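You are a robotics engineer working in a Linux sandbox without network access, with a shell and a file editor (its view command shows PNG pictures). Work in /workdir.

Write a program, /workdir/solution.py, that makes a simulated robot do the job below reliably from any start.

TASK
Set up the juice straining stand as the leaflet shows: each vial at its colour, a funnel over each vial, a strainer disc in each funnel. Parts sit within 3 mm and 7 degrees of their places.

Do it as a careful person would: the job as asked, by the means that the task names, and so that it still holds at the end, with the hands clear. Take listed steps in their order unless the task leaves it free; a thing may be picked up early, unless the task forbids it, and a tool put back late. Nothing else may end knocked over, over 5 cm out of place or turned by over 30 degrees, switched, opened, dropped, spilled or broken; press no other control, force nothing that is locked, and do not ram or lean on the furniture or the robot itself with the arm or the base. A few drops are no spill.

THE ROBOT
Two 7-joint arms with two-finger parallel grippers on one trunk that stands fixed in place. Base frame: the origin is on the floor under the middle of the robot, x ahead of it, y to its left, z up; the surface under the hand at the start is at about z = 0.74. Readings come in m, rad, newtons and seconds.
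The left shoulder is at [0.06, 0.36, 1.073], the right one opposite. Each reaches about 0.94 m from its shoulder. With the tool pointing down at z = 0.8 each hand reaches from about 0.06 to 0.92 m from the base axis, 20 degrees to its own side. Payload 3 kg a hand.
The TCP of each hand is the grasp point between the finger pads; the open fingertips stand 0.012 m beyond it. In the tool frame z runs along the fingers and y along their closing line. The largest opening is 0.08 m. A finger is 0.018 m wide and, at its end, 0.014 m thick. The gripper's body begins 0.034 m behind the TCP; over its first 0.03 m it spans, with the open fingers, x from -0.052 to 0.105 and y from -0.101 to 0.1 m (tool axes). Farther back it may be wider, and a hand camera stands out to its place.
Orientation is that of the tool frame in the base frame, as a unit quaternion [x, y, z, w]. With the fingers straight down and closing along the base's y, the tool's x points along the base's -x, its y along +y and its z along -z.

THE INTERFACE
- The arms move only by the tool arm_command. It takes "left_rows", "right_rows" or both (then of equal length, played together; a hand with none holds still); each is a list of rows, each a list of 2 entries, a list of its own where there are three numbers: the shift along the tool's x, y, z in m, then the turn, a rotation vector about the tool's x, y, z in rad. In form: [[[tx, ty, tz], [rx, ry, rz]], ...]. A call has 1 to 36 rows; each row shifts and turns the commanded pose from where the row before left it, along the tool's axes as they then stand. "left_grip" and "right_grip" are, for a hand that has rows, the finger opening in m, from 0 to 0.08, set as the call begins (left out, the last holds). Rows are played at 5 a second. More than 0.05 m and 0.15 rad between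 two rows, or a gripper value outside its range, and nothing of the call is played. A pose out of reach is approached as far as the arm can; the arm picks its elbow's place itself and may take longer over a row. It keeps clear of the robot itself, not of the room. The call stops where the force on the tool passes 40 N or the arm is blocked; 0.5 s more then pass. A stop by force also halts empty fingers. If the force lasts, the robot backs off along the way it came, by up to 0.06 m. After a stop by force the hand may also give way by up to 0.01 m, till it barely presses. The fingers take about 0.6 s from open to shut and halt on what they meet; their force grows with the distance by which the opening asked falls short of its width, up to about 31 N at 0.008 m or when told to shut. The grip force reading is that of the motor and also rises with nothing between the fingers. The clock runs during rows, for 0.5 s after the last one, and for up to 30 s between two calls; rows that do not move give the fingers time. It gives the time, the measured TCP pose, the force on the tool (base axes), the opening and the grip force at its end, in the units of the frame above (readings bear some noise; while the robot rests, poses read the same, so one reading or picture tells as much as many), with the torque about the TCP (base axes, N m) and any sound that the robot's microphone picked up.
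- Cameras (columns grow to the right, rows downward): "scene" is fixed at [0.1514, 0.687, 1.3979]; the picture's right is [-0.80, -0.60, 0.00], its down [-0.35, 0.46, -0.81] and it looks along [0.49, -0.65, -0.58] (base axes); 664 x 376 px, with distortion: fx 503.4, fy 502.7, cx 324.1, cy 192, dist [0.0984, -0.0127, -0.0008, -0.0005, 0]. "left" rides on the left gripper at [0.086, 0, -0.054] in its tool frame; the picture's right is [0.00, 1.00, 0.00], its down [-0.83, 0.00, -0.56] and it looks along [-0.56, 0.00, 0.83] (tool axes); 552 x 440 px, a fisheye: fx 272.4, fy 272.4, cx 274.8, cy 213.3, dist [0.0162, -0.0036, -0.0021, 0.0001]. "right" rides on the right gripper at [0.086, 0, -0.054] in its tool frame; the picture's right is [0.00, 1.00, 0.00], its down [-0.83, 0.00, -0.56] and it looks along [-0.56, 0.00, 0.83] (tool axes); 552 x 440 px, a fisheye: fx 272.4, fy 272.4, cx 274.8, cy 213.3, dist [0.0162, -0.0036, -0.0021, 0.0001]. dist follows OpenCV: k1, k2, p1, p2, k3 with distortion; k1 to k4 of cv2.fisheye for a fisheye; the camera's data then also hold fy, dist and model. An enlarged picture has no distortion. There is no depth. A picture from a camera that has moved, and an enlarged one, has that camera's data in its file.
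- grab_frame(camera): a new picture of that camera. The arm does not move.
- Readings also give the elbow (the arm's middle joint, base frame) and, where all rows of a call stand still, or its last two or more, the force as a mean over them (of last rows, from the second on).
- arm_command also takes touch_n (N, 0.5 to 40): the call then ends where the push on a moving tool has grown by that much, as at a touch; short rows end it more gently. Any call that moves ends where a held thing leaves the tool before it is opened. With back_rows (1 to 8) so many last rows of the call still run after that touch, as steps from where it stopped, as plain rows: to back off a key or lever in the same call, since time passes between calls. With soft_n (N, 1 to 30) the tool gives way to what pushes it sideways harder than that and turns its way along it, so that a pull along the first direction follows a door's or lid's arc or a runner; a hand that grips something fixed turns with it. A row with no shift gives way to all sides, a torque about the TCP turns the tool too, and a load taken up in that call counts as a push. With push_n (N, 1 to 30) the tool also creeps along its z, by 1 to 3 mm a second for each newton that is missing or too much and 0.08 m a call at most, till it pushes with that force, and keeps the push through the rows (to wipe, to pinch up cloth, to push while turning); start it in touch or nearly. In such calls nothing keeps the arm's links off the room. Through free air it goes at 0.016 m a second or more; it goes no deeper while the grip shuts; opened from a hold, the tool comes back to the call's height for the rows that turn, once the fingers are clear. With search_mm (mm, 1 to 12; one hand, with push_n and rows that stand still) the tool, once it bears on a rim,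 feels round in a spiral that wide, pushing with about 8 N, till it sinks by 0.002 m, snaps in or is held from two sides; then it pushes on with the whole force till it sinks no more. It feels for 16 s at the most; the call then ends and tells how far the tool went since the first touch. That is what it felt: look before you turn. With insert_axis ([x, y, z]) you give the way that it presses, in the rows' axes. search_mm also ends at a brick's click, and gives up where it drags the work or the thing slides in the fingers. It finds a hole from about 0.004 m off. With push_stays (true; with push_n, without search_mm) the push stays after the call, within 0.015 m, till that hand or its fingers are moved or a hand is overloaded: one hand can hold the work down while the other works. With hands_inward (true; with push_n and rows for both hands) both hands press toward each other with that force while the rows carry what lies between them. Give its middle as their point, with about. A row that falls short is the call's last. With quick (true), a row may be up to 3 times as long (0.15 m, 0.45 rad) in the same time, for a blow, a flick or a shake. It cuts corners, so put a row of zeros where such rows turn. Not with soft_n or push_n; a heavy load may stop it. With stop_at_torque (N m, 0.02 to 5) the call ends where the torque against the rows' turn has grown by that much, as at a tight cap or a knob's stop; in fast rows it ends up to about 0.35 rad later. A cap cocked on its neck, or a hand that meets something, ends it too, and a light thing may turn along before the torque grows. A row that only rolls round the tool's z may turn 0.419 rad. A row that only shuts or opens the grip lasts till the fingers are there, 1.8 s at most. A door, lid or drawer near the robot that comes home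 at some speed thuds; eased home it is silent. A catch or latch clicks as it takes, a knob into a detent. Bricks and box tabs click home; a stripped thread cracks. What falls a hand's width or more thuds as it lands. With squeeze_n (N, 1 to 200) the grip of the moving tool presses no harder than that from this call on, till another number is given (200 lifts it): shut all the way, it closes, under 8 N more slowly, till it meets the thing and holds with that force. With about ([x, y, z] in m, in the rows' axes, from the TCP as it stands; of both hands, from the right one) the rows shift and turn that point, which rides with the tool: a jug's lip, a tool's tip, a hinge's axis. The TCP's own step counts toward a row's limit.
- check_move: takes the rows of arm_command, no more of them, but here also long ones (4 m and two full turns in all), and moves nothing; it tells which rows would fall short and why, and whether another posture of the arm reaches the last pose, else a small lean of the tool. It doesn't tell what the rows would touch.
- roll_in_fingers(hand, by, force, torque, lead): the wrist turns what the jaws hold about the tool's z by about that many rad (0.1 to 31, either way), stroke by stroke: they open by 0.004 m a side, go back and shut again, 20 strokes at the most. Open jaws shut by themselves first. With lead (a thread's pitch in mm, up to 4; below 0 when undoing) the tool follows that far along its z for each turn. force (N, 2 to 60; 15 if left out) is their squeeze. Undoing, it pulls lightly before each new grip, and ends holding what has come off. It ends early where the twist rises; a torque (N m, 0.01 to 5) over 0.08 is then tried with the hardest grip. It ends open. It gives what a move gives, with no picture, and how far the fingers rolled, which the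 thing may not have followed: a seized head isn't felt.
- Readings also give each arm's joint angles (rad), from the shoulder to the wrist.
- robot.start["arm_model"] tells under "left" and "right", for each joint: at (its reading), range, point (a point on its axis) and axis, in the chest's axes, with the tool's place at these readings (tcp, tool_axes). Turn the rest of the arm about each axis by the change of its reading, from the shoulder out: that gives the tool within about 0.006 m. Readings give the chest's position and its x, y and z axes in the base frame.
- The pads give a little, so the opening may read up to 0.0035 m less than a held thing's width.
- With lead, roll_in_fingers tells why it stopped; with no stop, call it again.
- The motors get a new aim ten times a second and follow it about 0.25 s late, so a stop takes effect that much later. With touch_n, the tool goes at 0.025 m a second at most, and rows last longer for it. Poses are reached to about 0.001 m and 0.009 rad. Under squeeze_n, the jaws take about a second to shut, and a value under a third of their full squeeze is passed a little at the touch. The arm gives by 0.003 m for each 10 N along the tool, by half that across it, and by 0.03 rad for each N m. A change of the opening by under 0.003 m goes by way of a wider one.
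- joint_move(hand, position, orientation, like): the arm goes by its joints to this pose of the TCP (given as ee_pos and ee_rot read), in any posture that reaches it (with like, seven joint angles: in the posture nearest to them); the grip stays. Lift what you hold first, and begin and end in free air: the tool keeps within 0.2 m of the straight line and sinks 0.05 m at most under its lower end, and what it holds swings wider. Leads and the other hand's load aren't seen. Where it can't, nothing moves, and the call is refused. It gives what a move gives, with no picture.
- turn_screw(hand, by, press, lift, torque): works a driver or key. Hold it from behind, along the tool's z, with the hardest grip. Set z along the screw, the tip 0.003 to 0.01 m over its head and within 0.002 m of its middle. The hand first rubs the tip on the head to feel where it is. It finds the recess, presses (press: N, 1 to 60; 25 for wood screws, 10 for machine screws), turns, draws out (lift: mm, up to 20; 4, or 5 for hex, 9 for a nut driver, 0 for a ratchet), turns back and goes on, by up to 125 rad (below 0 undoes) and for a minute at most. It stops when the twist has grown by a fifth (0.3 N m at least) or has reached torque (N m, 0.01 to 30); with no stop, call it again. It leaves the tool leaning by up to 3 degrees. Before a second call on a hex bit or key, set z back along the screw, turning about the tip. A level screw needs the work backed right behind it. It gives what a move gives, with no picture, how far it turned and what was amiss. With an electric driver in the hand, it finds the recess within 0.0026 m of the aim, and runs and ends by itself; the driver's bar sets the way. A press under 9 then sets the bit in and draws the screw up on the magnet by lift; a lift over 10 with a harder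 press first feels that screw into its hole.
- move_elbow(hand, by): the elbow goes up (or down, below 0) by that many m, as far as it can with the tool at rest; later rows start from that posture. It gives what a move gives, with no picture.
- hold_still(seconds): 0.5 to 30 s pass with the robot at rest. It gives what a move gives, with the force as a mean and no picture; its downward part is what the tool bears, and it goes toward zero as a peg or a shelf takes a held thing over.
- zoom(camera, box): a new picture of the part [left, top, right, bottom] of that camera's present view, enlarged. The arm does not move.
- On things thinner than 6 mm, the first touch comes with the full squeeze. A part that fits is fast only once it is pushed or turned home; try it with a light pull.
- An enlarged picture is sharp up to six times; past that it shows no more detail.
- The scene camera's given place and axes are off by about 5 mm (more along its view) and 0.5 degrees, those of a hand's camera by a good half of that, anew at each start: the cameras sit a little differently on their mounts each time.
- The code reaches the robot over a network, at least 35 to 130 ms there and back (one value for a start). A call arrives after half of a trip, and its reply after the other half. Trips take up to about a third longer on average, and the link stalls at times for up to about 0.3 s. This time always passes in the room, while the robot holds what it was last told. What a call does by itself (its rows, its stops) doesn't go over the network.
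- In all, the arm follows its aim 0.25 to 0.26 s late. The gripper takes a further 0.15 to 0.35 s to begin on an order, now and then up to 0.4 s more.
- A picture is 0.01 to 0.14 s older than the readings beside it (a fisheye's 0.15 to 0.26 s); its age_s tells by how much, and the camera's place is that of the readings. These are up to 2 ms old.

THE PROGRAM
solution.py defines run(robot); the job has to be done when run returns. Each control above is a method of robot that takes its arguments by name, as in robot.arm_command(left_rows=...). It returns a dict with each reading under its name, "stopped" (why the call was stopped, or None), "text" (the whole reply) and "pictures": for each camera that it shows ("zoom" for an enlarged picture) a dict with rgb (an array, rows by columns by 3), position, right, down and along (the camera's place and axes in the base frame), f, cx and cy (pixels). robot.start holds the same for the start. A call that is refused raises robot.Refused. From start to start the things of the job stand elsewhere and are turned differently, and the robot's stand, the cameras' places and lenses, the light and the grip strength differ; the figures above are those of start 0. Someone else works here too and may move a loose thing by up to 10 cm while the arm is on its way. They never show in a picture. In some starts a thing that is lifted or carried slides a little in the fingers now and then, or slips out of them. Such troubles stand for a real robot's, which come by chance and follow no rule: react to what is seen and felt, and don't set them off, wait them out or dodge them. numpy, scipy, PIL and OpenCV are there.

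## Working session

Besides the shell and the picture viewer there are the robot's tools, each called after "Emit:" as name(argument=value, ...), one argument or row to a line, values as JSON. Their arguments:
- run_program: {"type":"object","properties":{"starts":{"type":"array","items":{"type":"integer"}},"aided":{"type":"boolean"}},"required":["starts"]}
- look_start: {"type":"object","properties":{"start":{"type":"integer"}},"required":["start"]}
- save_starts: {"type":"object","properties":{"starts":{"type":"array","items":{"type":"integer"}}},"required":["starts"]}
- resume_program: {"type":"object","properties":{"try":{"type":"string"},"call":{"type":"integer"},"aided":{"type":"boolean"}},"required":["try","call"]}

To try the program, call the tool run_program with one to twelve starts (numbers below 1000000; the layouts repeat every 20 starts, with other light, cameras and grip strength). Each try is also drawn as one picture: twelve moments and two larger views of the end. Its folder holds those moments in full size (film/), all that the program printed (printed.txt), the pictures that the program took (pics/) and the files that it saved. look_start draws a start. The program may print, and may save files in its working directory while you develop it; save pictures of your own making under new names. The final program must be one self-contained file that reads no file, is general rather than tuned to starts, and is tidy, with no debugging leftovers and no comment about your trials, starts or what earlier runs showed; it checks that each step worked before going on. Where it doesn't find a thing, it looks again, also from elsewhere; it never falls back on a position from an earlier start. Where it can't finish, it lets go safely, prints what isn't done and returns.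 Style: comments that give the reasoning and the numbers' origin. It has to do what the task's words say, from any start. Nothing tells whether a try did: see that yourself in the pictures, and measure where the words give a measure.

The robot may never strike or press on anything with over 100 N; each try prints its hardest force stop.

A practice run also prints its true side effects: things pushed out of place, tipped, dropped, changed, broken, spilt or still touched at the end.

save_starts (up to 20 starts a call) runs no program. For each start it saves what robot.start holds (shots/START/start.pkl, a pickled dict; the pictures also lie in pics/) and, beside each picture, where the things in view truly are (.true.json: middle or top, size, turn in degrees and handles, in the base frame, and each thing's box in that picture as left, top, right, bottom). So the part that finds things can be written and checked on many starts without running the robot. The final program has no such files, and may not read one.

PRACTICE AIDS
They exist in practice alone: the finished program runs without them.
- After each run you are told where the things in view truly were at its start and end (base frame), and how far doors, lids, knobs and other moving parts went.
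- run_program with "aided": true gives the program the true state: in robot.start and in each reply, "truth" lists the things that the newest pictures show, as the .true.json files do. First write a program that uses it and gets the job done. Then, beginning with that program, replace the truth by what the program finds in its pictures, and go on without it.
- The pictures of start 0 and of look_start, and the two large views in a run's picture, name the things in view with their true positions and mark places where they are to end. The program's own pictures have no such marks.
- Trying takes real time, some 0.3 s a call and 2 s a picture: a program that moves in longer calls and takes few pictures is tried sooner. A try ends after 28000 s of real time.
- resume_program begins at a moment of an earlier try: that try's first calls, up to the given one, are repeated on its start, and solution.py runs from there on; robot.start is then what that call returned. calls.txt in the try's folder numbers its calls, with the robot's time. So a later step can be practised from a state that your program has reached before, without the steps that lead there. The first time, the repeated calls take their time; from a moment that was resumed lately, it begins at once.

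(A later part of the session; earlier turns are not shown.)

Emit:
run_program(
  starts=[320,321,322,323,324,327,330,331,333,334,336,338],
)

```text
start 320: the program ran to its end; ended at 866 s after 503 calls; force stops 0; side effects: none; picture: runs/035_start320/film.png
truly, at the start (base frame, m): pillar middle [0.596, 0.239, 0.786], turned -103.0 degrees; pillar middle [0.653, 0.388, 0.786], turned -118.0 degrees; bridge bar middle [0.842, 0.195, 0.746], turned -89.0 degrees; red vial middle [0.72, 0.383, 0.771], turned -176.0 degrees; filter funnel middle [0.713, -0.162, 0.761], turned 13.0 degrees; strainer disc middle [0.603, -0.134, 0.762], turned -91.0 degrees; yellow vial middle [0.696, 0.309, 0.771], turned -106.0 degrees; filter funnel middle [0.71, -0.27, 0.778], turned -90.0 degrees; strainer disc middle [0.539, -0.138, 0.762], turned -89.0 degrees; green vial middle [0.757, 0.45, 0.771], turned -66.0 degrees; filter funnel middle [0.74, -0.38, 0.768], turned 29.0 degrees; strainer disc middle [0.657, -0.44, 0.762], turned -2.0 degrees; blue vial middle [0.647, 0.261, 0.771], turned -93.0 degrees; filter funnel middle [0.77, -0.242, 0.778], turned -90.0 degrees; strainer disc middle [0.618, -0.205, 0.762], turned -41.0 degrees; purple vial middle [0.925, 0.346, 0.771], turned 89.0 degrees
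truly, at the end (base frame, m): pillar middle [0.709, 0.208, 0.794], turned -103.0 degrees; pillar middle [0.709, -0.108, 0.794], turned -103.0 degrees; bridge bar middle [0.709, 0.05, 0.83], turned -90.0 degrees; red vial middle [0.708, 0.161, 0.779], turned -177.0 degrees; filter funnel middle [0.709, 0.049, 0.836], turned 12.0 degrees; strainer disc middle [0.709, 0.104, 0.862], turned -91.0 degrees; yellow vial middle [0.708, 0.106, 0.779], turned -106.0 degrees; filter funnel middle [0.708, 0.161, 0.836], turned -105.0 degrees; strainer disc middle [0.709, 0.161, 0.862], turned -88.0 degrees; green vial middle [0.709, 0.049, 0.779], turned -66.0 degrees; filter funnel middle [0.709, -0.007, 0.836], turned 31.0 degrees; strainer disc middle [0.709, 0.049, 0.862], turned -3.0 degrees; blue vial middle [0.708, -0.007, 0.779], turned -93.0 degrees; filter funnel middle [0.709, 0.105, 0.836], turned -90.0 degrees; strainer disc middle [0.71, -0.007, 0.862], turned -40.0 degrees; purple vial middle [0.708, -0.061, 0.779], turned 29.0 degrees
90 identify funnel [ 0.713 -0.162  0.762] lean 49 hd 93 -> funnel [ 0.714 -0.162  0.762] lean 47 hd 92 0.80 [12, 13, 14] 14s
134 aside funnel [ 0.714 -0.162  0.762] lean 47 hd 92 -> funnel [ 0.709 -0.326  0.778] lean 0 hd -16 True
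805 inspect 99 101 b(-0.4 0.2) f(-0.8 -0.6) f(-1.0 0.4) f(-0.1 -0.7) f(-0.5 -0.4) f(-0.3 -0.0) d(-0.7 -0.6) d(-1.8 0.3) d(-0.7 -0.0) d(-1.4 -1.2) d(-1.7 -0.5)
860 inspect 105 107 b(-0.2 0.1) f(-1.0 -0.6) f(-0.5 -0.1) f(-0.2 -0.5) f(-0.4 -0.2) f(-0.4 0.0) d(-1.0 -0.4) d(-0.2 -1.2) d(-0.8 0.2) d(0.3 0.3) d(-1.5 -0.3)
866 The stand is set up.
866 end real 914

start 321: the program ran to its end; ended at 820 s after 497 calls; force stops 0; side effects: none; picture: runs/035_start321/film.png
truly, at the start (base frame, m): pillar middle [0.359, 0.229, 0.786], turned -104.0 degrees; pillar middle [0.263, 0.326, 0.786], turned -76.0 degrees; bridge bar middle [0.268, -0.011, 0.746], turned -95.0 degrees; red vial middle [0.412, 0.353, 0.771], turned 89.0 degrees; filter funnel middle [0.41, -0.264, 0.778], turned -90.0 degrees; strainer disc middle [0.352, -0.231, 0.762], turned -120.0 degrees; yellow vial middle [0.47, 0.25, 0.771], turned -77.0 degrees; filter funnel middle [0.41, -0.32, 0.778], turned -90.0 degrees; strainer disc middle [0.306, -0.309, 0.762], turned -77.0 degrees; green vial middle [0.465, 0.41, 0.771], turned 145.0 degrees; filter funnel middle [0.392, -0.427, 0.768], turned 117.0 degrees; strainer disc middle [0.327, -0.394, 0.762], turned -97.0 degrees; blue vial middle [0.424, 0.282, 0.771], turned 93.0 degrees; filter funnel middle [0.597, -0.335, 0.768], turned 9.0 degrees; strainer disc middle [0.246, -0.308, 0.762], turned -75.0 degrees; purple vial middle [0.553, 0.27, 0.771], turned 105.0 degrees
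truly, at the end (base frame, m): pillar middle [0.409, 0.158, 0.794], turned -105.0 degrees; pillar middle [0.409, -0.159, 0.794], turned -16.0 degrees; bridge bar middle [0.409, 0.0, 0.83], turned -90.0 degrees; red vial middle [0.409, 0.113, 0.779], turned 89.0 degrees; filter funnel middle [0.408, 0.055, 0.836], turned -92.0 degrees; strainer disc middle [0.41, 0.111, 0.862], turned -119.0 degrees; yellow vial middle [0.408, 0.057, 0.779], turned -77.0 degrees; filter funnel middle [0.409, 0.0, 0.836], turned -90.0 degrees; strainer disc middle [0.409, 0.055, 0.862], turned -77.0 degrees; green vial middle [0.409, 0.0, 0.779], turned 146.0 degrees; filter funnel middle [0.409, -0.112, 0.836], turned 117.0 degrees; strainer disc middle [0.411, -0.057, 0.862], turned -96.0 degrees; blue vial middle [0.409, -0.056, 0.779], turned 92.0 degrees; filter funnel middle [0.41, -0.057, 0.836], turned 12.0 degrees; strainer disc middle [0.409, 0.0, 0.862], turned -75.0 degrees; purple vial middle [0.408, -0.112, 0.779], turned 104.0 degrees
713 aside disc [ 0.269 -0.4    0.762] lean 0 hd -3 -> disc [ 0.549 -0.481  0.763] lean 0 hd -98 True
754 inspect 96 98 b(-0.4 -0.3) f(-1.2 -0.5) f(-1.4 -1.1) f(-0.9 -0.2) f(1.0 -0.6) f(0.5 -0.5) d(-1.5 -1.9) d(-2.7 -1.3) d(-2.2 -0.5) d(1.5 -0.3) d(-0.9 -0.2)
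813 inspect 104 106 b(-0.5 -0.1) f(-0.0 0.6) f(-1.0 -0.5) f(-0.4 -0.0) f(0.9 -0.5) f(0.4 -0.3) d(0.1 -0.3) d(-0.6 -0.9) d(-0.5 0.2) d(1.4 -0.2) d(-1.1 -0.3)
820 The stand is set up.
820 end real 829

start 322: the program ran to its end; ended at 799 s after 463 calls; force stops 0; side effects: none; picture: runs/035_start322/film.png
truly, at the start (base frame, m): pillar middle [0.449, 0.362, 0.786], turned -105.0 degrees; pillar middle [0.434, 0.413, 0.786], turned -96.0 degrees; bridge bar middle [0.437, 0.133, 0.746], turned -87.0 degrees; red vial middle [0.547, 0.448, 0.771], turned -78.0 degrees; filter funnel middle [0.56, -0.164, 0.778], turned -90.0 degrees; strainer disc middle [0.455, -0.106, 0.762], turned -96.0 degrees; yellow vial middle [0.708, 0.304, 0.771], turned 132.0 degrees; filter funnel middle [0.56, -0.22, 0.778], turned -90.0 degrees; strainer disc middle [0.505, -0.119, 0.762], turned -90.0 degrees; green vial middle [0.535, 0.508, 0.771], turned -84.0 degrees; filter funnel middle [0.55, -0.349, 0.758], turned -101.0 degrees; strainer disc middle [0.511, -0.413, 0.762], turned 110.0 degrees; blue vial middle [0.559, 0.323, 0.771], turned 37.0 degrees; filter funnel middle [0.705, -0.231, 0.768], turned 70.0 degrees; strainer disc middle [0.392, -0.116, 0.762], turned 31.0 degrees; purple vial middle [0.73, 0.44, 0.771], turned -95.0 degrees
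truly, at the end (base frame, m): pillar middle [0.559, -0.059, 0.794], turned -106.0 degrees; pillar middle [0.559, 0.257, 0.794], turned -96.0 degrees; bridge bar middle [0.559, 0.099, 0.83], turned -90.0 degrees; red vial middle [0.558, 0.213, 0.779], turned -77.0 degrees; filter funnel middle [0.559, 0.155, 0.836], turned -89.0 degrees; strainer disc middle [0.559, 0.212, 0.862], turned -96.0 degrees; yellow vial middle [0.558, 0.156, 0.779], turned 131.0 degrees; filter funnel middle [0.559, 0.099, 0.836], turned -89.0 degrees; strainer disc middle [0.559, 0.043, 0.862], turned -89.0 degrees; green vial middle [0.558, 0.101, 0.779], turned -85.0 degrees; filter funnel middle [0.559, 0.211, 0.836], turned -16.0 degrees; strainer disc middle [0.559, -0.013, 0.862], turned 80.0 degrees; blue vial middle [0.558, 0.044, 0.779], turned 37.0 degrees; filter funnel middle [0.559, 0.043, 0.836], turned 71.0 degrees; strainer disc middle [0.56, 0.155, 0.862], turned 31.0 degrees; purple vial middle [0.558, -0.011, 0.779], turned -96.0 degrees
79 identify funnel [ 0.55  -0.349  0.758] lean 57 hd -95 -> funnel [ 0.551 -0.348  0.757] lean 58 hd -95 0.76 [12, 13, 14] 21s
764 inspect 96 98 b(-0.1 -0.7) f(-0.4 -0.8) f(-0.7 -0.3) f(-0.7 -0.5) f(-0.3 -0.9) f(-0.3 -0.7) d(-0.5 0.5) d(-1.9 0.1) d(-0.9 0.2) d(-0.9 -0.3) d(-0.1 -0.3)
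791 inspect 100 102 b(-0.1 -0.6) f(-0.3 -1.0) f(-0.1 -0.4) f(-0.8 -0.5) f(-0.4 -0.9) f(-0.5 -0.5) d(-0.6 0.3) d(-0.0 -1.0) d(-1.1 0.1) d(-1.2 -0.3) d(-0.4 -0.2)
799 The stand is set up.
799 end real 834

start 323: the program ran to its end; ended at 960 s after 558 calls; force stops 0; side effects: none; picture: runs/035_start323/film.png
truly, at the start (base frame, m): pillar middle [0.507, 0.237, 0.786], turned -59.0 degrees; pillar middle [0.529, 0.342, 0.786], turned -63.0 degrees; bridge bar middle [0.485, 0.002, 0.746], turned 77.0 degrees; red vial middle [0.5, 0.292, 0.771], turned -33.0 degrees; filter funnel middle [0.61, -0.264, 0.778], turned -90.0 degrees; strainer disc middle [0.501, -0.208, 0.762], turned 94.0 degrees; yellow vial middle [0.65, 0.233, 0.771], turned 18.0 degrees; filter funnel middle [0.61, -0.32, 0.778], turned -90.0 degrees; strainer disc middle [0.529, -0.27, 0.762], turned -112.0 degrees; green vial middle [0.593, 0.371, 0.771], turned 56.0 degrees; filter funnel middle [0.652, -0.471, 0.761], turned -160.0 degrees; strainer disc middle [0.471, -0.49, 0.762], turned 158.0 degrees; blue vial middle [0.651, 0.311, 0.771], turned 133.0 degrees; filter funnel middle [0.67, -0.292, 0.778], turned -90.0 degrees; strainer disc middle [0.522, -0.329, 0.762], turned -74.0 degrees; purple vial middle [0.78, 0.297, 0.771], turned -112.0 degrees
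truly, at the end (base frame, m): pillar middle [0.609, 0.158, 0.794], turned -59.0 degrees; pillar middle [0.609, -0.158, 0.794], turned -64.0 degrees; bridge bar middle [0.609, -0.001, 0.83], turned 90.0 degrees; red vial middle [0.609, 0.111, 0.779], turned -48.0 degrees; filter funnel middle [0.609, -0.002, 0.836], turned -89.0 degrees; strainer disc middle [0.61, 0.111, 0.862], turned 102.0 degrees; yellow vial middle [0.608, 0.057, 0.779], turned 18.0 degrees; filter funnel middle [0.609, 0.055, 0.836], turned -91.0 degrees; strainer disc middle [0.61, 0.055, 0.862], turned -110.0 degrees; green vial middle [0.61, -0.001, 0.779], turned 56.0 degrees; filter funnel middle [0.609, 0.111, 0.836], turned -156.0 degrees; strainer disc middle [0.61, -0.113, 0.862], turned 160.0 degrees; blue vial middle [0.609, -0.056, 0.779], turned 133.0 degrees; filter funnel middle [0.608, -0.057, 0.836], turned -90.0 degrees; strainer disc middle [0.61, -0.002, 0.862], turned -74.0 degrees; purple vial middle [0.609, -0.113, 0.779], turned -112.0 degrees
87 identify vial [0.592 0.37  0.772] lean 1 hd -113 -> vial [0.592 0.37  0.772] lean 0 hd -128 0.67 [12, 13, 14] 7s
114 identify funnel [ 0.652 -0.471  0.761] lean 88 hd -70 -> funnel [ 0.651 -0.471  0.761] lean 90 hd -70 0.66 [15, 16, 17] 3s
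460 aside funnel [ 0.651 -0.471  0.761] lean 90 hd -70 -> funnel [ 0.677 -0.481  0.758] lean 57 hd -1 True
691 Taking stock: the disc did not stay in its place.
844 inspect 105 107 b(-0.5 -0.6) f(-1.6 -0.7) f(-0.3 -1.0) f(-0.1 -1.4) f(-0.9 -0.4) f(-1.1 -1.0) d(-3.3 -0.8) d(-0.5 -2.1) d(-0.5 -2.1) d(-1.5 -0.3) d(-2.1 -1.4)
926 inspect 115 117 b(-0.4 -0.6) f(-0.5 -0.2) f(0.3 -0.8) f(0.2 -1.1) f(-0.8 -0.4) f(0.2 -0.7) d(-0.4 -1.9) d(1.2 -0.8) d(0.2 -1.0) d(-1.3 -0.2) d(0.2 0.1)
953 inspect 119 121 b(-0.4 -0.7) f(-0.5 -0.9) f(0.1 -1.0) f(0.1 -1.3) f(-0.8 -0.6) f(0.3 -0.9) d(0.6 -0.6) d(1.1 -0.9) d(0.2 -1.3) d(-1.4 -0.3) d(0.3 -0.1)
960 The stand is set up.
960 end real 928

start 324: the program ran to its end; ended at 815 s after 486 calls; force stops 0; side effects: none; picture: runs/035_start324/film.png
truly, at the start (base frame, m): pillar middle [0.496, 0.279, 0.786], turned -63.0 degrees; pillar middle [0.542, 0.282, 0.786], turned -67.0 degrees; bridge bar middle [0.472, 0.071, 0.746], turned -93.0 degrees; red vial middle [0.54, 0.351, 0.771], turned 169.0 degrees; filter funnel middle [0.61, -0.214, 0.778], turned -90.0 degrees; strainer disc middle [0.505, -0.159, 0.762], turned -137.0 degrees; yellow vial middle [0.748, 0.205, 0.771], turned 70.0 degrees; filter funnel middle [0.61, -0.27, 0.778], turned -90.0 degrees; strainer disc middle [0.538, -0.287, 0.762], turned 62.0 degrees; green vial middle [0.673, 0.445, 0.771], turned -166.0 degrees; filter funnel middle [0.608, -0.378, 0.768], turned 132.0 degrees; strainer disc middle [0.482, -0.374, 0.762], turned -41.0 degrees; blue vial middle [0.611, 0.299, 0.771], turned -93.0 degrees; filter funnel middle [0.67, -0.242, 0.778], turned -90.0 degrees; strainer disc middle [0.504, -0.228, 0.762], turned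 -82.0 degrees; purple vial middle [0.71, 0.316, 0.771], turned 78.0 degrees
truly, at the end (base frame, m): pillar middle [0.609, 0.207, 0.794], turned -62.0 degrees; pillar middle [0.609, -0.109, 0.794], turned -52.0 degrees; bridge bar middle [0.609, 0.049, 0.83], turned -90.0 degrees; red vial middle [0.609, 0.162, 0.779], turned 169.0 degrees; filter funnel middle [0.609, 0.049, 0.836], turned -89.0 degrees; strainer disc middle [0.609, 0.162, 0.862], turned -137.0 degrees; yellow vial middle [0.609, 0.106, 0.779], turned 69.0 degrees; filter funnel middle [0.61, -0.063, 0.836], turned -89.0 degrees; strainer disc middle [0.608, -0.007, 0.862], turned 62.0 degrees; green vial middle [0.609, 0.049, 0.779], turned -166.0 degrees; filter funnel middle [0.609, 0.105, 0.836], turned 132.0 degrees; strainer disc middle [0.609, 0.104, 0.862], turned -42.0 degrees; blue vial middle [0.609, -0.006, 0.779], turned -108.0 degrees; filter funnel middle [0.609, -0.007, 0.836], turned -89.0 degrees; strainer disc middle [0.609, 0.049, 0.862], turned -79.0 degrees; purple vial middle [0.608, -0.062, 0.779], turned 78.0 degrees
80 identify funnel [ 0.767 -0.346  0.762] lean 88 hd -39 -> funnel [ 0.768 -0.346  0.762] lean 91 hd -39 0.66 [12, 13, 14] 9s
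418 Taking stock: a funnel is not where it was.
756 inspect 100 102 b(-0.3 -0.5) f(-0.7 -0.7) f(-0.5 -0.6) f(-1.0 -0.1) f(-0.1 -0.5) f(1.1 -0.5) d(-2.3 -0.7) d(-0.4 -1.0) d(-2.1 -0.0) d(-1.5 0.3) d(0.3 -0.7)
809 inspect 106 108 b(-0.2 -0.5) f(-0.4 -0.7) f(-0.4 -0.5) f(-0.6 -0.3) f(-0.1 -0.6) f(1.0 -0.5) d(-0.1 0.3) d(-0.3 -1.2) d(-0.3 -0.7) d(-1.6 0.1) d(0.1 -0.8)
815 The stand is set up.
815 end real 832

start 327: the program ran to its end; ended at 796 s after 474 calls; force stops 0; side effects: none; picture: runs/035_start327/film.png
truly, at the start (base frame, m): pillar middle [0.537, 0.395, 0.786], turned -111.0 degrees; pillar middle [0.47, 0.351, 0.786], turned -70.0 degrees; bridge bar middle [0.501, 0.107, 0.746], turned -88.0 degrees; red vial middle [0.722, 0.506, 0.771], turned 168.0 degrees; filter funnel middle [0.61, -0.164, 0.778], turned -90.0 degrees; strainer disc middle [0.521, -0.143, 0.762], turned -93.0 degrees; yellow vial middle [0.672, 0.327, 0.771], turned -82.0 degrees; filter funnel middle [0.61, -0.22, 0.778], turned -90.0 degrees; strainer disc middle [0.537, -0.252, 0.762], turned -109.0 degrees; green vial middle [0.506, 0.447, 0.771], turned 81.0 degrees; filter funnel middle [0.61, -0.276, 0.778], turned -90.0 degrees; strainer disc middle [0.497, -0.393, 0.762], turned -144.0 degrees; blue vial middle [0.586, 0.371, 0.771], turned 128.0 degrees; filter funnel middle [0.67, -0.192, 0.778], turned -90.0 degrees; strainer disc middle [0.451, -0.226, 0.762], turned 125.0 degrees; purple vial middle [0.668, 0.468, 0.771], turned -46.0 degrees
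truly, at the end (base frame, m): pillar middle [0.609, 0.257, 0.794], turned -111.0 degrees; pillar middle [0.609, -0.059, 0.794], turned -70.0 degrees; bridge bar middle [0.608, 0.099, 0.83], turned -90.0 degrees; red vial middle [0.608, 0.212, 0.779], turned 168.0 degrees; filter funnel middle [0.608, 0.211, 0.836], turned -104.0 degrees; strainer disc middle [0.607, 0.212, 0.862], turned -93.0 degrees; yellow vial middle [0.608, 0.155, 0.779], turned -81.0 degrees; filter funnel middle [0.608, 0.043, 0.836], turned -89.0 degrees; strainer disc middle [0.608, 0.043, 0.862], turned -108.0 degrees; green vial middle [0.608, 0.101, 0.779], turned 82.0 degrees; filter funnel middle [0.609, 0.155, 0.836], turned -90.0 degrees; strainer disc middle [0.61, 0.156, 0.862], turned -143.0 degrees; blue vial middle [0.608, 0.045, 0.779], turned 127.0 degrees; filter funnel middle [0.609, 0.099, 0.836], turned -89.0 degrees; strainer disc middle [0.609, 0.099, 0.862], turned 125.0 degrees; purple vial middle [0.608, -0.013, 0.779], turned -47.0 degrees
83 aside bar [0.501 0.108 0.752] lean 0 hd 104 -> bar [0.455 0.152 0.752] lean 0 hd 71 True
755 inspect 97 99 b(-0.2 -0.7) f(-1.4 -0.5) f(-1.2 -0.9) f(-0.1 -0.5) f(-1.0 -1.1) f(-0.7 -0.8) d(-1.6 0.3) d(-2.4 -0.9) d(-0.1 -0.2) d(-1.1 -0.0) d(-1.6 0.1)
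791 inspect 101 103 b(-0.6 -0.7) f(-1.1 -0.4) f(0.2 0.0) f(0.0 -0.5) f(-1.0 -1.2) f(-0.8 -0.9) d(-1.5 0.2) d(1.2 0.4) d(0.3 -0.2) d(-1.0 -0.1) d(-1.5 -0.2)
796 The stand is set up.
796 end real 802

start 330: the program ran to its end; ended at 801 s after 484 calls; force stops 0; side effects: none; picture: runs/035_start330/film.png
truly, at the start (base frame, m): pillar middle [0.612, 0.395, 0.786], turned -116.0 degrees; pillar middle [0.656, 0.35, 0.786], turned -76.0 degrees; bridge bar middle [0.54, 0.113, 0.746], turned -90.0 degrees; red vial middle [0.521, 0.468, 0.771], turned -151.0 degrees; filter funnel middle [0.66, -0.164, 0.778], turned -90.0 degrees; strainer disc middle [0.579, -0.142, 0.762], turned 160.0 degrees; yellow vial middle [0.736, 0.315, 0.771], turned 105.0 degrees; filter funnel middle [0.66, -0.22, 0.778], turned -90.0 degrees; strainer disc middle [0.555, -0.236, 0.762], turned -60.0 degrees; green vial middle [0.576, 0.455, 0.771], turned 43.0 degrees; filter funnel middle [0.66, -0.276, 0.778], turned -90.0 degrees; strainer disc middle [0.663, -0.402, 0.762], turned -140.0 degrees; blue vial middle [0.586, 0.322, 0.771], turned -157.0 degrees; filter funnel middle [0.851, -0.094, 0.768], turned 133.0 degrees; strainer disc middle [0.492, -0.236, 0.762], turned 22.0 degrees; purple vial middle [0.66, 0.466, 0.771], turned -135.0 degrees
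truly, at the end (base frame, m): pillar middle [0.659, -0.058, 0.794], turned -117.0 degrees; pillar middle [0.659, 0.258, 0.794], turned -76.0 degrees; bridge bar middle [0.659, 0.099, 0.83], turned -90.0 degrees; red vial middle [0.658, 0.213, 0.779], turned -151.0 degrees; filter funnel middle [0.66, 0.212, 0.836], turned -90.0 degrees; strainer disc middle [0.66, 0.211, 0.862], turned 163.0 degrees; yellow vial middle [0.66, 0.157, 0.779], turned 105.0 degrees; filter funnel middle [0.66, 0.1, 0.836], turned -90.0 degrees; strainer disc middle [0.659, 0.099, 0.862], turned -60.0 degrees; green vial middle [0.658, 0.1, 0.779], turned 43.0 degrees; filter funnel middle [0.66, 0.155, 0.836], turned -91.0 degrees; strainer disc middle [0.659, -0.013, 0.862], turned -140.0 degrees; blue vial middle [0.658, 0.045, 0.779], turned -157.0 degrees; filter funnel middle [0.658, -0.013, 0.836], turned 162.0 degrees; strainer disc middle [0.66, 0.043, 0.862], turned 25.0 degrees; purple vial middle [0.659, -0.012, 0.779], turned -135.0 degrees
88 aside bar [0.539 0.113 0.752] lean 0 hd -89 -> bar [0.52  0.247 0.752] lean 0 hd -24 True
744 inspect 97 99 b(0.0 -0.4) f(-0.8 0.6) f(0.4 -0.3) f(-0.6 -0.5) f(0.4 -1.1) f(-0.2 -0.9) d(-2.2 1.0) d(0.3 -0.0) d(-1.7 -1.0) d(0.5 0.1) d(-0.7 0.1)
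796 inspect 103 105 b(-0.2 -0.6) f(0.6 0.4) f(0.5 -0.5) f(0.5 0.2) f(0.2 -1.3) f(-0.5 -1.1) d(0.9 -0.7) d(0.5 -0.2) d(-0.6 -0.1) d(0.1 -0.2) d(-0.9 -0.3)
801 The stand is set up.
801 end real 828

start 331: the program ran to its end; ended at 885 s after 476 calls; force stops 0; side effects: none; picture: runs/035_start331/film.png
truly, at the start (base frame, m): pillar middle [0.648, 0.261, 0.786], turned -93.0 degrees; pillar middle [0.485, 0.315, 0.786], turned -92.0 degrees; bridge bar middle [0.511, 0.079, 0.746], turned -91.0 degrees; red vial middle [0.611, 0.326, 0.771], turned 11.0 degrees; filter funnel middle [0.66, -0.214, 0.778], turned -90.0 degrees; strainer disc middle [0.566, -0.192, 0.762], turned 150.0 degrees; yellow vial middle [0.759, 0.252, 0.771], turned -25.0 degrees; filter funnel middle [0.66, -0.27, 0.778], turned -90.0 degrees; strainer disc middle [0.601, -0.275, 0.762], turned 31.0 degrees; green vial middle [0.563, 0.403, 0.771], turned -21.0 degrees; filter funnel middle [0.629, -0.402, 0.768], turned 54.0 degrees; strainer disc middle [0.552, -0.399, 0.762], turned 178.0 degrees; blue vial middle [0.689, 0.361, 0.771], turned 72.0 degrees; filter funnel middle [0.821, -0.273, 0.768], turned 20.0 degrees; strainer disc middle [0.533, -0.129, 0.762], turned 174.0 degrees; purple vial middle [0.647, 0.417, 0.771], turned 120.0 degrees
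truly, at the end (base frame, m): pillar middle [0.659, 0.208, 0.794], turned -93.0 degrees; pillar middle [0.659, -0.108, 0.794], turned -93.0 degrees; bridge bar middle [0.659, 0.051, 0.83], turned -90.0 degrees; red vial middle [0.659, 0.161, 0.779], turned 12.0 degrees; filter funnel middle [0.659, 0.106, 0.836], turned -105.0 degrees; strainer disc middle [0.659, 0.05, 0.862], turned 149.0 degrees; yellow vial middle [0.659, 0.105, 0.779], turned -25.0 degrees; filter funnel middle [0.658, 0.05, 0.836], turned -90.0 degrees; strainer disc middle [0.659, -0.006, 0.862], turned 31.0 degrees; green vial middle [0.659, 0.049, 0.779], turned -21.0 degrees; filter funnel middle [0.658, -0.006, 0.836], turned 38.0 degrees; strainer disc middle [0.66, 0.105, 0.862], turned 177.0 degrees; blue vial middle [0.659, -0.007, 0.779], turned 86.0 degrees; filter funnel middle [0.659, -0.061, 0.836], turned 50.0 degrees; strainer disc middle [0.658, 0.161, 0.862], turned 170.0 degrees; purple vial middle [0.659, -0.063, 0.779], turned 104.0 degrees
78 identify funnel [ 0.717 -0.413  0.761] lean 88 hd -92 -> funnel [ 0.717 -0.412  0.762] lean 91 hd -91 0.65 [12, 13, 14] 3s
420 aside funnel [ 0.717 -0.412  0.761] lean 91 hd -91 -> funnel [ 0.729 -0.43   0.758] lean 58 hd 1 True
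816 Taking stock: a disc is not where it was.
877 inspect 103 105 b(-0.0 1.2) f(-0.9 0.2) f(-0.4 0.2) f(-0.8 0.5) f(-0.8 0.3) f(-0.1 1.1) d(-1.4 -0.8) d(0.1 -0.6) d(-1.0 0.0) d(-0.5 0.5) d(-0.1 0.9)
885 The stand is set up.
885 end real 880

start 333: the program ran to its end; ended at 911 s after 501 calls; force stops 0; side effects: none; picture: runs/035_start333/film.png
truly, at the start (base frame, m): pillar middle [0.572, 0.217, 0.786], turned -73.0 degrees; pillar middle [0.498, 0.354, 0.786], turned -98.0 degrees; bridge bar middle [0.77, 0.162, 0.746], turned -92.0 degrees; red vial middle [0.624, 0.385, 0.771], turned -157.0 degrees; filter funnel middle [0.656, -0.162, 0.761], turned 6.0 degrees; strainer disc middle [0.549, -0.085, 0.762], turned 96.0 degrees; yellow vial middle [0.689, 0.28, 0.771], turned -117.0 degrees; filter funnel middle [0.66, -0.27, 0.778], turned -90.0 degrees; strainer disc middle [0.518, -0.145, 0.762], turned -98.0 degrees; green vial middle [0.678, 0.567, 0.771], turned 33.0 degrees; filter funnel middle [0.706, -0.407, 0.768], turned 92.0 degrees; strainer disc middle [0.604, -0.363, 0.762], turned 37.0 degrees; blue vial middle [0.514, 0.283, 0.771], turned 143.0 degrees; filter funnel middle [0.773, -0.205, 0.757], turned -88.0 degrees; strainer disc middle [0.542, -0.234, 0.762], turned -86.0 degrees; purple vial middle [0.678, 0.344, 0.771], turned -178.0 degrees
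truly, at the end (base frame, m): pillar middle [0.659, 0.208, 0.794], turned -73.0 degrees; pillar middle [0.659, -0.108, 0.794], turned -97.0 degrees; bridge bar middle [0.658, 0.051, 0.83], turned -90.0 degrees; red vial middle [0.658, 0.162, 0.779], turned -157.0 degrees; filter funnel middle [0.659, 0.05, 0.836], turned 17.0 degrees; strainer disc middle [0.658, 0.162, 0.862], turned 97.0 degrees; yellow vial middle [0.658, 0.106, 0.779], turned -117.0 degrees; filter funnel middle [0.659, 0.105, 0.836], turned -105.0 degrees; strainer disc middle [0.659, 0.105, 0.862], turned -100.0 degrees; green vial middle [0.658, 0.051, 0.779], turned 32.0 degrees; filter funnel middle [0.659, -0.006, 0.836], turned 82.0 degrees; strainer disc middle [0.658, 0.05, 0.862], turned 41.0 degrees; blue vial middle [0.658, -0.006, 0.779], turned 142.0 degrees; filter funnel middle [0.658, 0.162, 0.836], turned -76.0 degrees; strainer disc middle [0.66, -0.007, 0.862], turned -85.0 degrees; purple vial middle [0.658, -0.061, 0.779], turned -177.0 degrees
86 identify funnel [ 0.657 -0.162  0.762] lean 50 hd 85 -> funnel [ 0.657 -0.163  0.763] lean 48 hd 86 0.75 [12, 13, 14] 3s
106 identify funnel [ 0.773 -0.205  0.758] lean 60 hd 2 -> funnel [ 0.773 -0.205  0.759] lean 59 hd 3 0.71 [15, 16, 17] 5s
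106 aside bar [0.771 0.161 0.752] lean 0 hd 65 -> bar [0.771 0.161 0.752] lean 0 hd 65 False
145 aside funnel [ 0.657 -0.163  0.761] lean 48 hd 86 -> funnel [ 0.659 -0.215  0.778] lean 0 hd 4 True
394 aside bar [0.77  0.162 0.752] lean 0 hd 62 -> bar [0.77  0.162 0.752] lean 0 hd 62 False
451 push bar [0.77  0.162 0.752] lean 0 hd 62 True
904 inspect 106 108 b(-0.8 1.2) f(-1.3 0.3) f(0.2 0.2) f(-0.1 0.9) f(0.3 0.3) f(0.2 0.3) d(-0.9 0.3) d(-0.0 0.1) d(-1.5 0.6) d(0.3 -0.3) d(-0.5 0.9)
912 The stand is set up.
912 end real 910

start 334: the program ran to its end; ended at 784 s after 462 calls; force stops 0; side effects: none; picture: runs/035_start334/film.png
truly, at the start (base frame, m): pillar middle [0.399, 0.36, 0.786], turned -115.0 degrees; pillar middle [0.393, 0.452, 0.786], turned -117.0 degrees; bridge bar middle [0.364, 0.128, 0.746], turned -85.0 degrees; red vial middle [0.493, 0.388, 0.771], turned -6.0 degrees; filter funnel middle [0.51, -0.164, 0.778], turned -90.0 degrees; strainer disc middle [0.428, -0.124, 0.762], turned -85.0 degrees; yellow vial middle [0.614, 0.245, 0.771], turned 13.0 degrees; filter funnel middle [0.444, -0.289, 0.768], turned 33.0 degrees; strainer disc middle [0.416, -0.204, 0.762], turned -78.0 degrees; green vial middle [0.557, 0.451, 0.771], turned 13.0 degrees; filter funnel middle [0.416, -0.401, 0.768], turned 72.0 degrees; strainer disc middle [0.379, -0.316, 0.762], turned 86.0 degrees; blue vial middle [0.521, 0.335, 0.771], turned 154.0 degrees; filter funnel middle [0.57, -0.192, 0.778], turned -90.0 degrees; strainer disc middle [0.355, -0.186, 0.762], turned -5.0 degrees; purple vial middle [0.703, 0.376, 0.771], turned -158.0 degrees
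truly, at the end (base frame, m): pillar middle [0.509, -0.058, 0.794], turned -116.0 degrees; pillar middle [0.509, 0.258, 0.794], turned -118.0 degrees; bridge bar middle [0.509, 0.099, 0.83], turned -90.0 degrees; red vial middle [0.509, 0.213, 0.779], turned -6.0 degrees; filter funnel middle [0.51, 0.212, 0.836], turned -89.0 degrees; strainer disc middle [0.51, 0.211, 0.862], turned -85.0 degrees; yellow vial middle [0.508, 0.157, 0.779], turned 13.0 degrees; filter funnel middle [0.509, 0.043, 0.836], turned 62.0 degrees; strainer disc middle [0.508, 0.155, 0.862], turned -76.0 degrees; green vial middle [0.508, 0.1, 0.779], turned 13.0 degrees; filter funnel middle [0.509, -0.012, 0.836], turned 72.0 degrees; strainer disc middle [0.509, 0.044, 0.862], turned 87.0 degrees; blue vial middle [0.508, 0.045, 0.779], turned 153.0 degrees; filter funnel middle [0.508, 0.155, 0.836], turned -89.0 degrees; strainer disc middle [0.508, 0.1, 0.862], turned -6.0 degrees; purple vial middle [0.508, -0.011, 0.779], turned -157.0 degrees
730 inspect 93 95 b(-0.4 -1.0) f(-0.9 -0.0) f(-1.2 -1.1) f(-0.9 -0.7) f(-0.1 -1.0) f(-0.3 -0.4) d(-2.2 0.3) d(-1.4 -0.2) d(-1.3 0.5) d(-0.5 0.6) d(-1.9 -0.1)
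778 inspect 99 101 b(-0.1 -1.1) f(0.4 0.1) f(-1.0 -1.1) f(-0.7 -0.8) f(0.1 -1.2) f(0.4 -0.2) d(0.3 -0.9) d(-1.2 -0.3) d(-1.2 0.4) d(-0.2 0.4) d(0.9 0.1)
784 The stand is set up.
784 end real 788

start 336: the program ran to its end; ended at 991 s after 562 calls; force stops 0; side effects: none; picture: runs/035_start336/film.png
truly, at the start (base frame, m): pillar middle [0.518, 0.311, 0.786], turned -126.0 degrees; pillar middle [0.485, 0.368, 0.786], turned -91.0 degrees; bridge bar middle [0.458, 0.057, 0.746], turned -90.0 degrees; red vial middle [0.663, 0.362, 0.771], turned 168.0 degrees; filter funnel middle [0.61, -0.164, 0.778], turned -90.0 degrees; strainer disc middle [0.556, -0.114, 0.762], turned -86.0 degrees; yellow vial middle [0.709, 0.252, 0.771], turned 52.0 degrees; filter funnel middle [0.61, -0.22, 0.778], turned -90.0 degrees; strainer disc middle [0.505, -0.227, 0.762], turned -55.0 degrees; green vial middle [0.663, 0.48, 0.771], turned -101.0 degrees; filter funnel middle [0.65, -0.375, 0.761], turned 178.0 degrees; strainer disc middle [0.561, -0.323, 0.762], turned 134.0 degrees; blue vial middle [0.585, 0.396, 0.771], turned -164.0 degrees; filter funnel middle [0.758, -0.163, 0.768], turned -76.0 degrees; strainer disc middle [0.471, -0.169, 0.762], turned -95.0 degrees; purple vial middle [0.798, 0.392, 0.771], turned 114.0 degrees
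truly, at the end (base frame, m): pillar middle [0.608, -0.058, 0.794], turned -126.0 degrees; pillar middle [0.609, 0.258, 0.794], turned -91.0 degrees; bridge bar middle [0.608, 0.101, 0.83], turned -90.0 degrees; red vial middle [0.608, 0.212, 0.779], turned 168.0 degrees; filter funnel middle [0.609, 0.156, 0.836], turned -106.0 degrees; strainer disc middle [0.61, 0.156, 0.862], turned -84.0 degrees; yellow vial middle [0.609, 0.155, 0.779], turned 51.0 degrees; filter funnel middle [0.609, 0.044, 0.836], turned -89.0 degrees; strainer disc middle [0.609, 0.043, 0.862], turned -55.0 degrees; green vial middle [0.608, 0.099, 0.779], turned -102.0 degrees; filter funnel middle [0.608, 0.212, 0.836], turned 16.0 degrees; strainer disc middle [0.609, -0.013, 0.862], turned 135.0 degrees; blue vial middle [0.609, 0.044, 0.779], turned -164.0 degrees; filter funnel middle [0.609, 0.1, 0.836], turned -65.0 degrees; strainer disc middle [0.609, 0.212, 0.862], turned -95.0 degrees; purple vial middle [0.608, -0.012, 0.779], turned 99.0 degrees
78 identify funnel [ 0.65  -0.375  0.761] lean 88 hd -93 -> funnel [ 0.649 -0.375  0.762] lean 90 hd -91 0.65 [12, 13, 14] 2s
424 aside funnel [ 0.649 -0.375  0.761] lean 90 hd -91 -> funnel [ 0.678 -0.375  0.758] lean 59 hd 177 True
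437 Taking stock: the fingers met something on their way down to the funnel.
490 identify funnel [ 0.678 -0.376  0.759] lean 58 hd 169 -> funnel [ 0.678 -0.376  0.759] lean 59 hd 170 0.78 [61, 62, 63] 2s
905 inspect 106 108 b(-0.7 1.3) f(-1.1 1.1) f(-1.4 2.5) f(0.1 0.5) f(-1.3 0.6) f(0.0 0.3) d(-1.0 0.4) d(-1.4 3.5) d(-0.4 -0.2) d(-2.0 0.5) d(-0.5 -0.0)
959 inspect 112 114 b(-0.6 1.5) f(-0.8 1.3) f(0.1 1.0) f(0.4 0.6) f(0.1 1.3) f(0.2 0.2) d(-0.5 0.6) d(0.5 0.5) d(-0.0 -0.2) d(0.2 2.4) d(-0.2 -0.1)
985 inspect 116 118 b(-0.6 1.4) f(-0.9 1.3) f(0.0 1.0) f(0.5 0.6) f(0.2 0.5) f(0.4 0.2) d(-0.4 0.6) d(0.5 0.6) d(0.1 -0.3) d(-0.0 -0.5) d(-0.0 -0.2)
991 The stand is set up.
991 end real 960

start 338: the program ran to its end; ended at 789 s after 483 calls; force stops 0; side effects: none; picture: runs/035_start338/film.png
truly, at the start (base frame, m): pillar middle [0.454, 0.313, 0.786], turned -103.0 degrees; pillar middle [0.492, 0.367, 0.786], turned -78.0 degrees; bridge bar middle [0.517, 0.061, 0.746], turned -92.0 degrees; red vial middle [0.453, 0.252, 0.771], turned 22.0 degrees; filter funnel middle [0.61, -0.214, 0.778], turned -90.0 degrees; strainer disc middle [0.496, -0.192, 0.762], turned -114.0 degrees; yellow vial middle [0.749, 0.238, 0.771], turned 94.0 degrees; filter funnel middle [0.61, -0.27, 0.778], turned -90.0 degrees; strainer disc middle [0.505, -0.261, 0.762], turned -76.0 degrees; green vial middle [0.501, 0.476, 0.771], turned 1.0 degrees; filter funnel middle [0.564, -0.401, 0.768], turned 144.0 degrees; strainer disc middle [0.53, -0.321, 0.762], turned -92.0 degrees; blue vial middle [0.539, 0.349, 0.771], turned 56.0 degrees; filter funnel middle [0.67, -0.242, 0.778], turned -90.0 degrees; strainer disc middle [0.428, -0.024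, 0.762], turned 133.0 degrees; purple vial middle [0.683, 0.425, 0.771], turned 15.0 degrees
truly, at the end (base frame, m): pillar middle [0.609, -0.109, 0.794], turned -103.0 degrees; pillar middle [0.609, 0.207, 0.794], turned -79.0 degrees; bridge bar middle [0.609, 0.049, 0.83], turned -90.0 degrees; red vial middle [0.609, 0.162, 0.779], turned 22.0 degrees; filter funnel middle [0.608, 0.105, 0.836], turned -89.0 degrees; strainer disc middle [0.609, 0.05, 0.862], turned -109.0 degrees; yellow vial middle [0.609, 0.106, 0.779], turned 93.0 degrees; filter funnel middle [0.61, -0.063, 0.836], turned -89.0 degrees; strainer disc middle [0.609, -0.008, 0.862], turned -75.0 degrees; green vial middle [0.608, 0.051, 0.779], turned 1.0 degrees; filter funnel middle [0.609, 0.161, 0.836], turned 142.0 degrees; strainer disc middle [0.61, -0.064, 0.862], turned -92.0 degrees; blue vial middle [0.609, -0.006, 0.779], turned 56.0 degrees; filter funnel middle [0.609, -0.007, 0.836], turned -90.0 degrees; strainer disc middle [0.61, 0.161, 0.862], turned 133.0 degrees; purple vial middle [0.609, -0.061, 0.779], turned 15.0 degrees
81 aside bar [0.516 0.06  0.752] lean 0 hd -148 -> bar [0.481 0.048 0.752] lean 0 hd 69 True
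732 inspect 97 99 b(-0.4 -1.1) f(-1.4 -1.8) f(-1.0 -0.7) f(-0.3 -0.7) f(-0.8 -0.1) f(1.0 -0.6) d(-2.1 -0.9) d(-1.1 -0.4) d(-0.4 0.3) d(-2.0 0.8) d(0.0 -1.3)
783 inspect 103 105 b(-0.3 -0.9) f(-0.3 -0.6) f(-0.9 -0.3) f(-0.2 -0.5) f(-0.3 -0.1) f(1.0 -0.4) d(0.3 -0.6) d(-0.8 -0.1) d(-0.3 0.5) d(-0.3 -0.7) d(0.0 -1.0)
789 The stand is set up.
789 end real 797
```

```bash
cd /workdir; awk '$1>415 && $1<520' runs/035_start336/dbg.txt | cut -c1-190 | head -24; echo; awk '$1>660 && $1<730' runs/035_start323/dbg.txt | cut -c1-190 | head -20; python - <<'E'
import cv2,glob,numpy as np,json
ims=[]
for d in sorted(glob.glob('runs/035_*')):
    f=sorted(glob.glob(d+'/pics/*.png'))[-1]; im=cv2.imread(f)[110:300,60:552]
    im=np.clip(im*(150/np.percentile(im,80)),0,255).astype(np.uint8)
    cv2.putText(im,d[-3:],(4,18),0,.6,(0,0,255),2); ims.append(im)
cv2.imwrite('m.png',np.vstack([np.hstack(ims[i:i+3]) for i in range(0,12,3)]))
E
```

```text
 420.4   feel 3 (0.1 0.1 10.1) 6mr F [-0.3, -0.1, -0.1] w 0.0416 the force on the tool changed by as much as 
 423.7 refit funnel [ 0.678 -0.375  0.758] lean 59 hd 177 (0.2 6.6 -0.0) sc 0.15 sh 1.00 True [56] 
 423.7 placed funnel (0.4 5.4 0.3) view 56
 423.7 aside funnel [ 0.649 -0.375  0.761] lean 90 hd -91 -> funnel [ 0.678 -0.375  0.758] lean 59 hd 177 True
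 428.4 plan funnel [ 0.678 -0.375  0.758] lean 59 hd 177 right gap 11 -3/-30>-90/29 to [0.609 0.212 0.808] draw (0.0 0.0 2.0) 4s
 433.4 refit funnel [ 0.68  -0.379  0.758] lean 61 hd 161 (1.8 -4.9 -0.0) sc 0.19 sh 1.00 True [57] 
 436.8   feel 6 (0.9 1.0 22.6) 5mr F [-0.1, -0.5, 0.4] w 0.0544 the force on the tool changed by as much as 
 436.8 Taking stock: the fingers met something on their way down to the funnel.
 460.2 refit base [0.607 0.1   0.761] lean 0 hd 48 (-1.5 1.4 0.0) sc 0.77 sh 0.19 True [58, 59, 60] 
 460.2 refit leaflet [0.771 0.127 0.743] lean 60 hd -179 (1.2 6.7 0.0) sc 0.71 sh 0.23 True [58, 59, 60] 
 460.2 refit disc [ 0.556 -0.113  0.763] lean 0 hd -2 (0.1 2.9 0.0) sc 0.68 sh 1.00 True [58] 
 460.2 refit disc [ 0.494 -0.372  0.762] lean 0 hd 42 (2.3 -0.8 0.0) sc 0.74 sh 1.00 True [58, 60] 
 460.2 suspects (True,) 7s views [58, 59, 60] 
 490.5 identify funnel [ 0.678 -0.376  0.759] lean 58 hd 169 -> funnel [ 0.678 -0.376  0.759] lean 59 hd 170 0.78 [61, 62, 63] 2s
 490.5 admit funnel [ 0.678 -0.376  0.758] lean 59 hd 170 True  
 490.5 found; lack [] base [0.6069 0.1004 0.761 ] rack True leaflet True real 557
 490.5 plan funnel [ 0.678 -0.376  0.758] lean 59 hd 170 right gap 12 -10/0>-150/59 to [0.607 0.213 0.808] draw (0.0 0.0 2.0) 3s
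 499.4 refit funnel [ 0.76  -0.16   0.768] lean 0 hd -138 (3.1 2.7 0.0) sc 0.63 sh 0.83 True [64] 
 499.4 refit funnel [ 0.678 -0.375  0.758] lean 59 hd 170 (0.2 0.6 0.0) sc 0.34 sh 1.00 True [64] 
 503.1   feel 6 (-0.1 0.5 0.2) 5mr F [0.2, -0.2, 0.1] w 0.0544 
 515.9   held view 65 sc 0.96 slip (0.1 0.7 -0.7) [ 0.4 -0.   0.6] w 0.0417
 518.0   feel 4 (-0.2 0.8 0.7) 5mr F [0.4, 0.9, -0.6] w 0.0417 

 663.6   feel 6 (-1.2 -0.0 -1.1) 8mr F [-0.5, -0.6, 0.2] w 0.0243 
 670.5   held view 83 sc 0.68 slip (0.5 -0.2 0.5) [ 0.2 -1.8  0. ] w 0.0118
 672.6   feel 4 (0.7 0.1 0.9) 6mr F [0.8, -0.9, -0.4] w 0.0118 
 678.0   feel 3 (-1.0 -0.1 27.2) 4mr F [-0.3, -1.1, 0.0] w 0.0118 the force on the tool changed by as much as 
 679.7   feel 6 (-0.3 0.3 26.1) 5mr F [0.6, -0.2, 0.1] w 0.0118 the force on the tool changed by as much as 
 683.7   spiral stopped in row 5 (right hand): it sank and bears again, or is held from two sides; the commanded pose is now the measured one
 683.7 refit disc [0.611 0.111 0.862] lean 0 hd -13 (3.0 0.4 0.0) sc 0.47 sh 0.18 True [84] placed
 687.5   centre sc 0.47 sh 0.18 off (2.4 -0.4 -0.0) moved (-1.5 0.1 0.6) base [ 0.6085 -0.0005  0.761 ]
 690.6 Taking stock: the disc did not stay in its place.
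 706.3 refit leaflet [ 0.743 -0.059  0.743] lean 60 hd 174 (-1.9 -4.9 0.0) sc 0.80 sh 0.31 True [86, 87, 88] 
 706.3 admit disc [0.606 0.111 0.862] lean 0 hd 67 True  placed
 706.3 found; lack [] base [ 0.6081 -0.0003  0.761 ] rack True leaflet True real 736
 706.3 plan disc [ 0.528 -0.27   0.763] lean 0 hd 23 right gap 12 90/0>90/0 to [0.608 0.054 0.84 ] draw (0.0 0.0 0.0) 3s
 718.3   feel 6 (-0.6 -0.3 -0.3) 8mr F [-0.1, 0.6, 0.4] w 0.0246 
 725.4   held view 90 sc 0.70 slip (-0.1 -0.0 -0.8) [ 0.4 -0.  -0. ] w 0.0119
 727.6   feel 4 (-0.1 -0.5 0.7) 8mr F [-0.2, 0.2, -0.9] w 0.0119 
```

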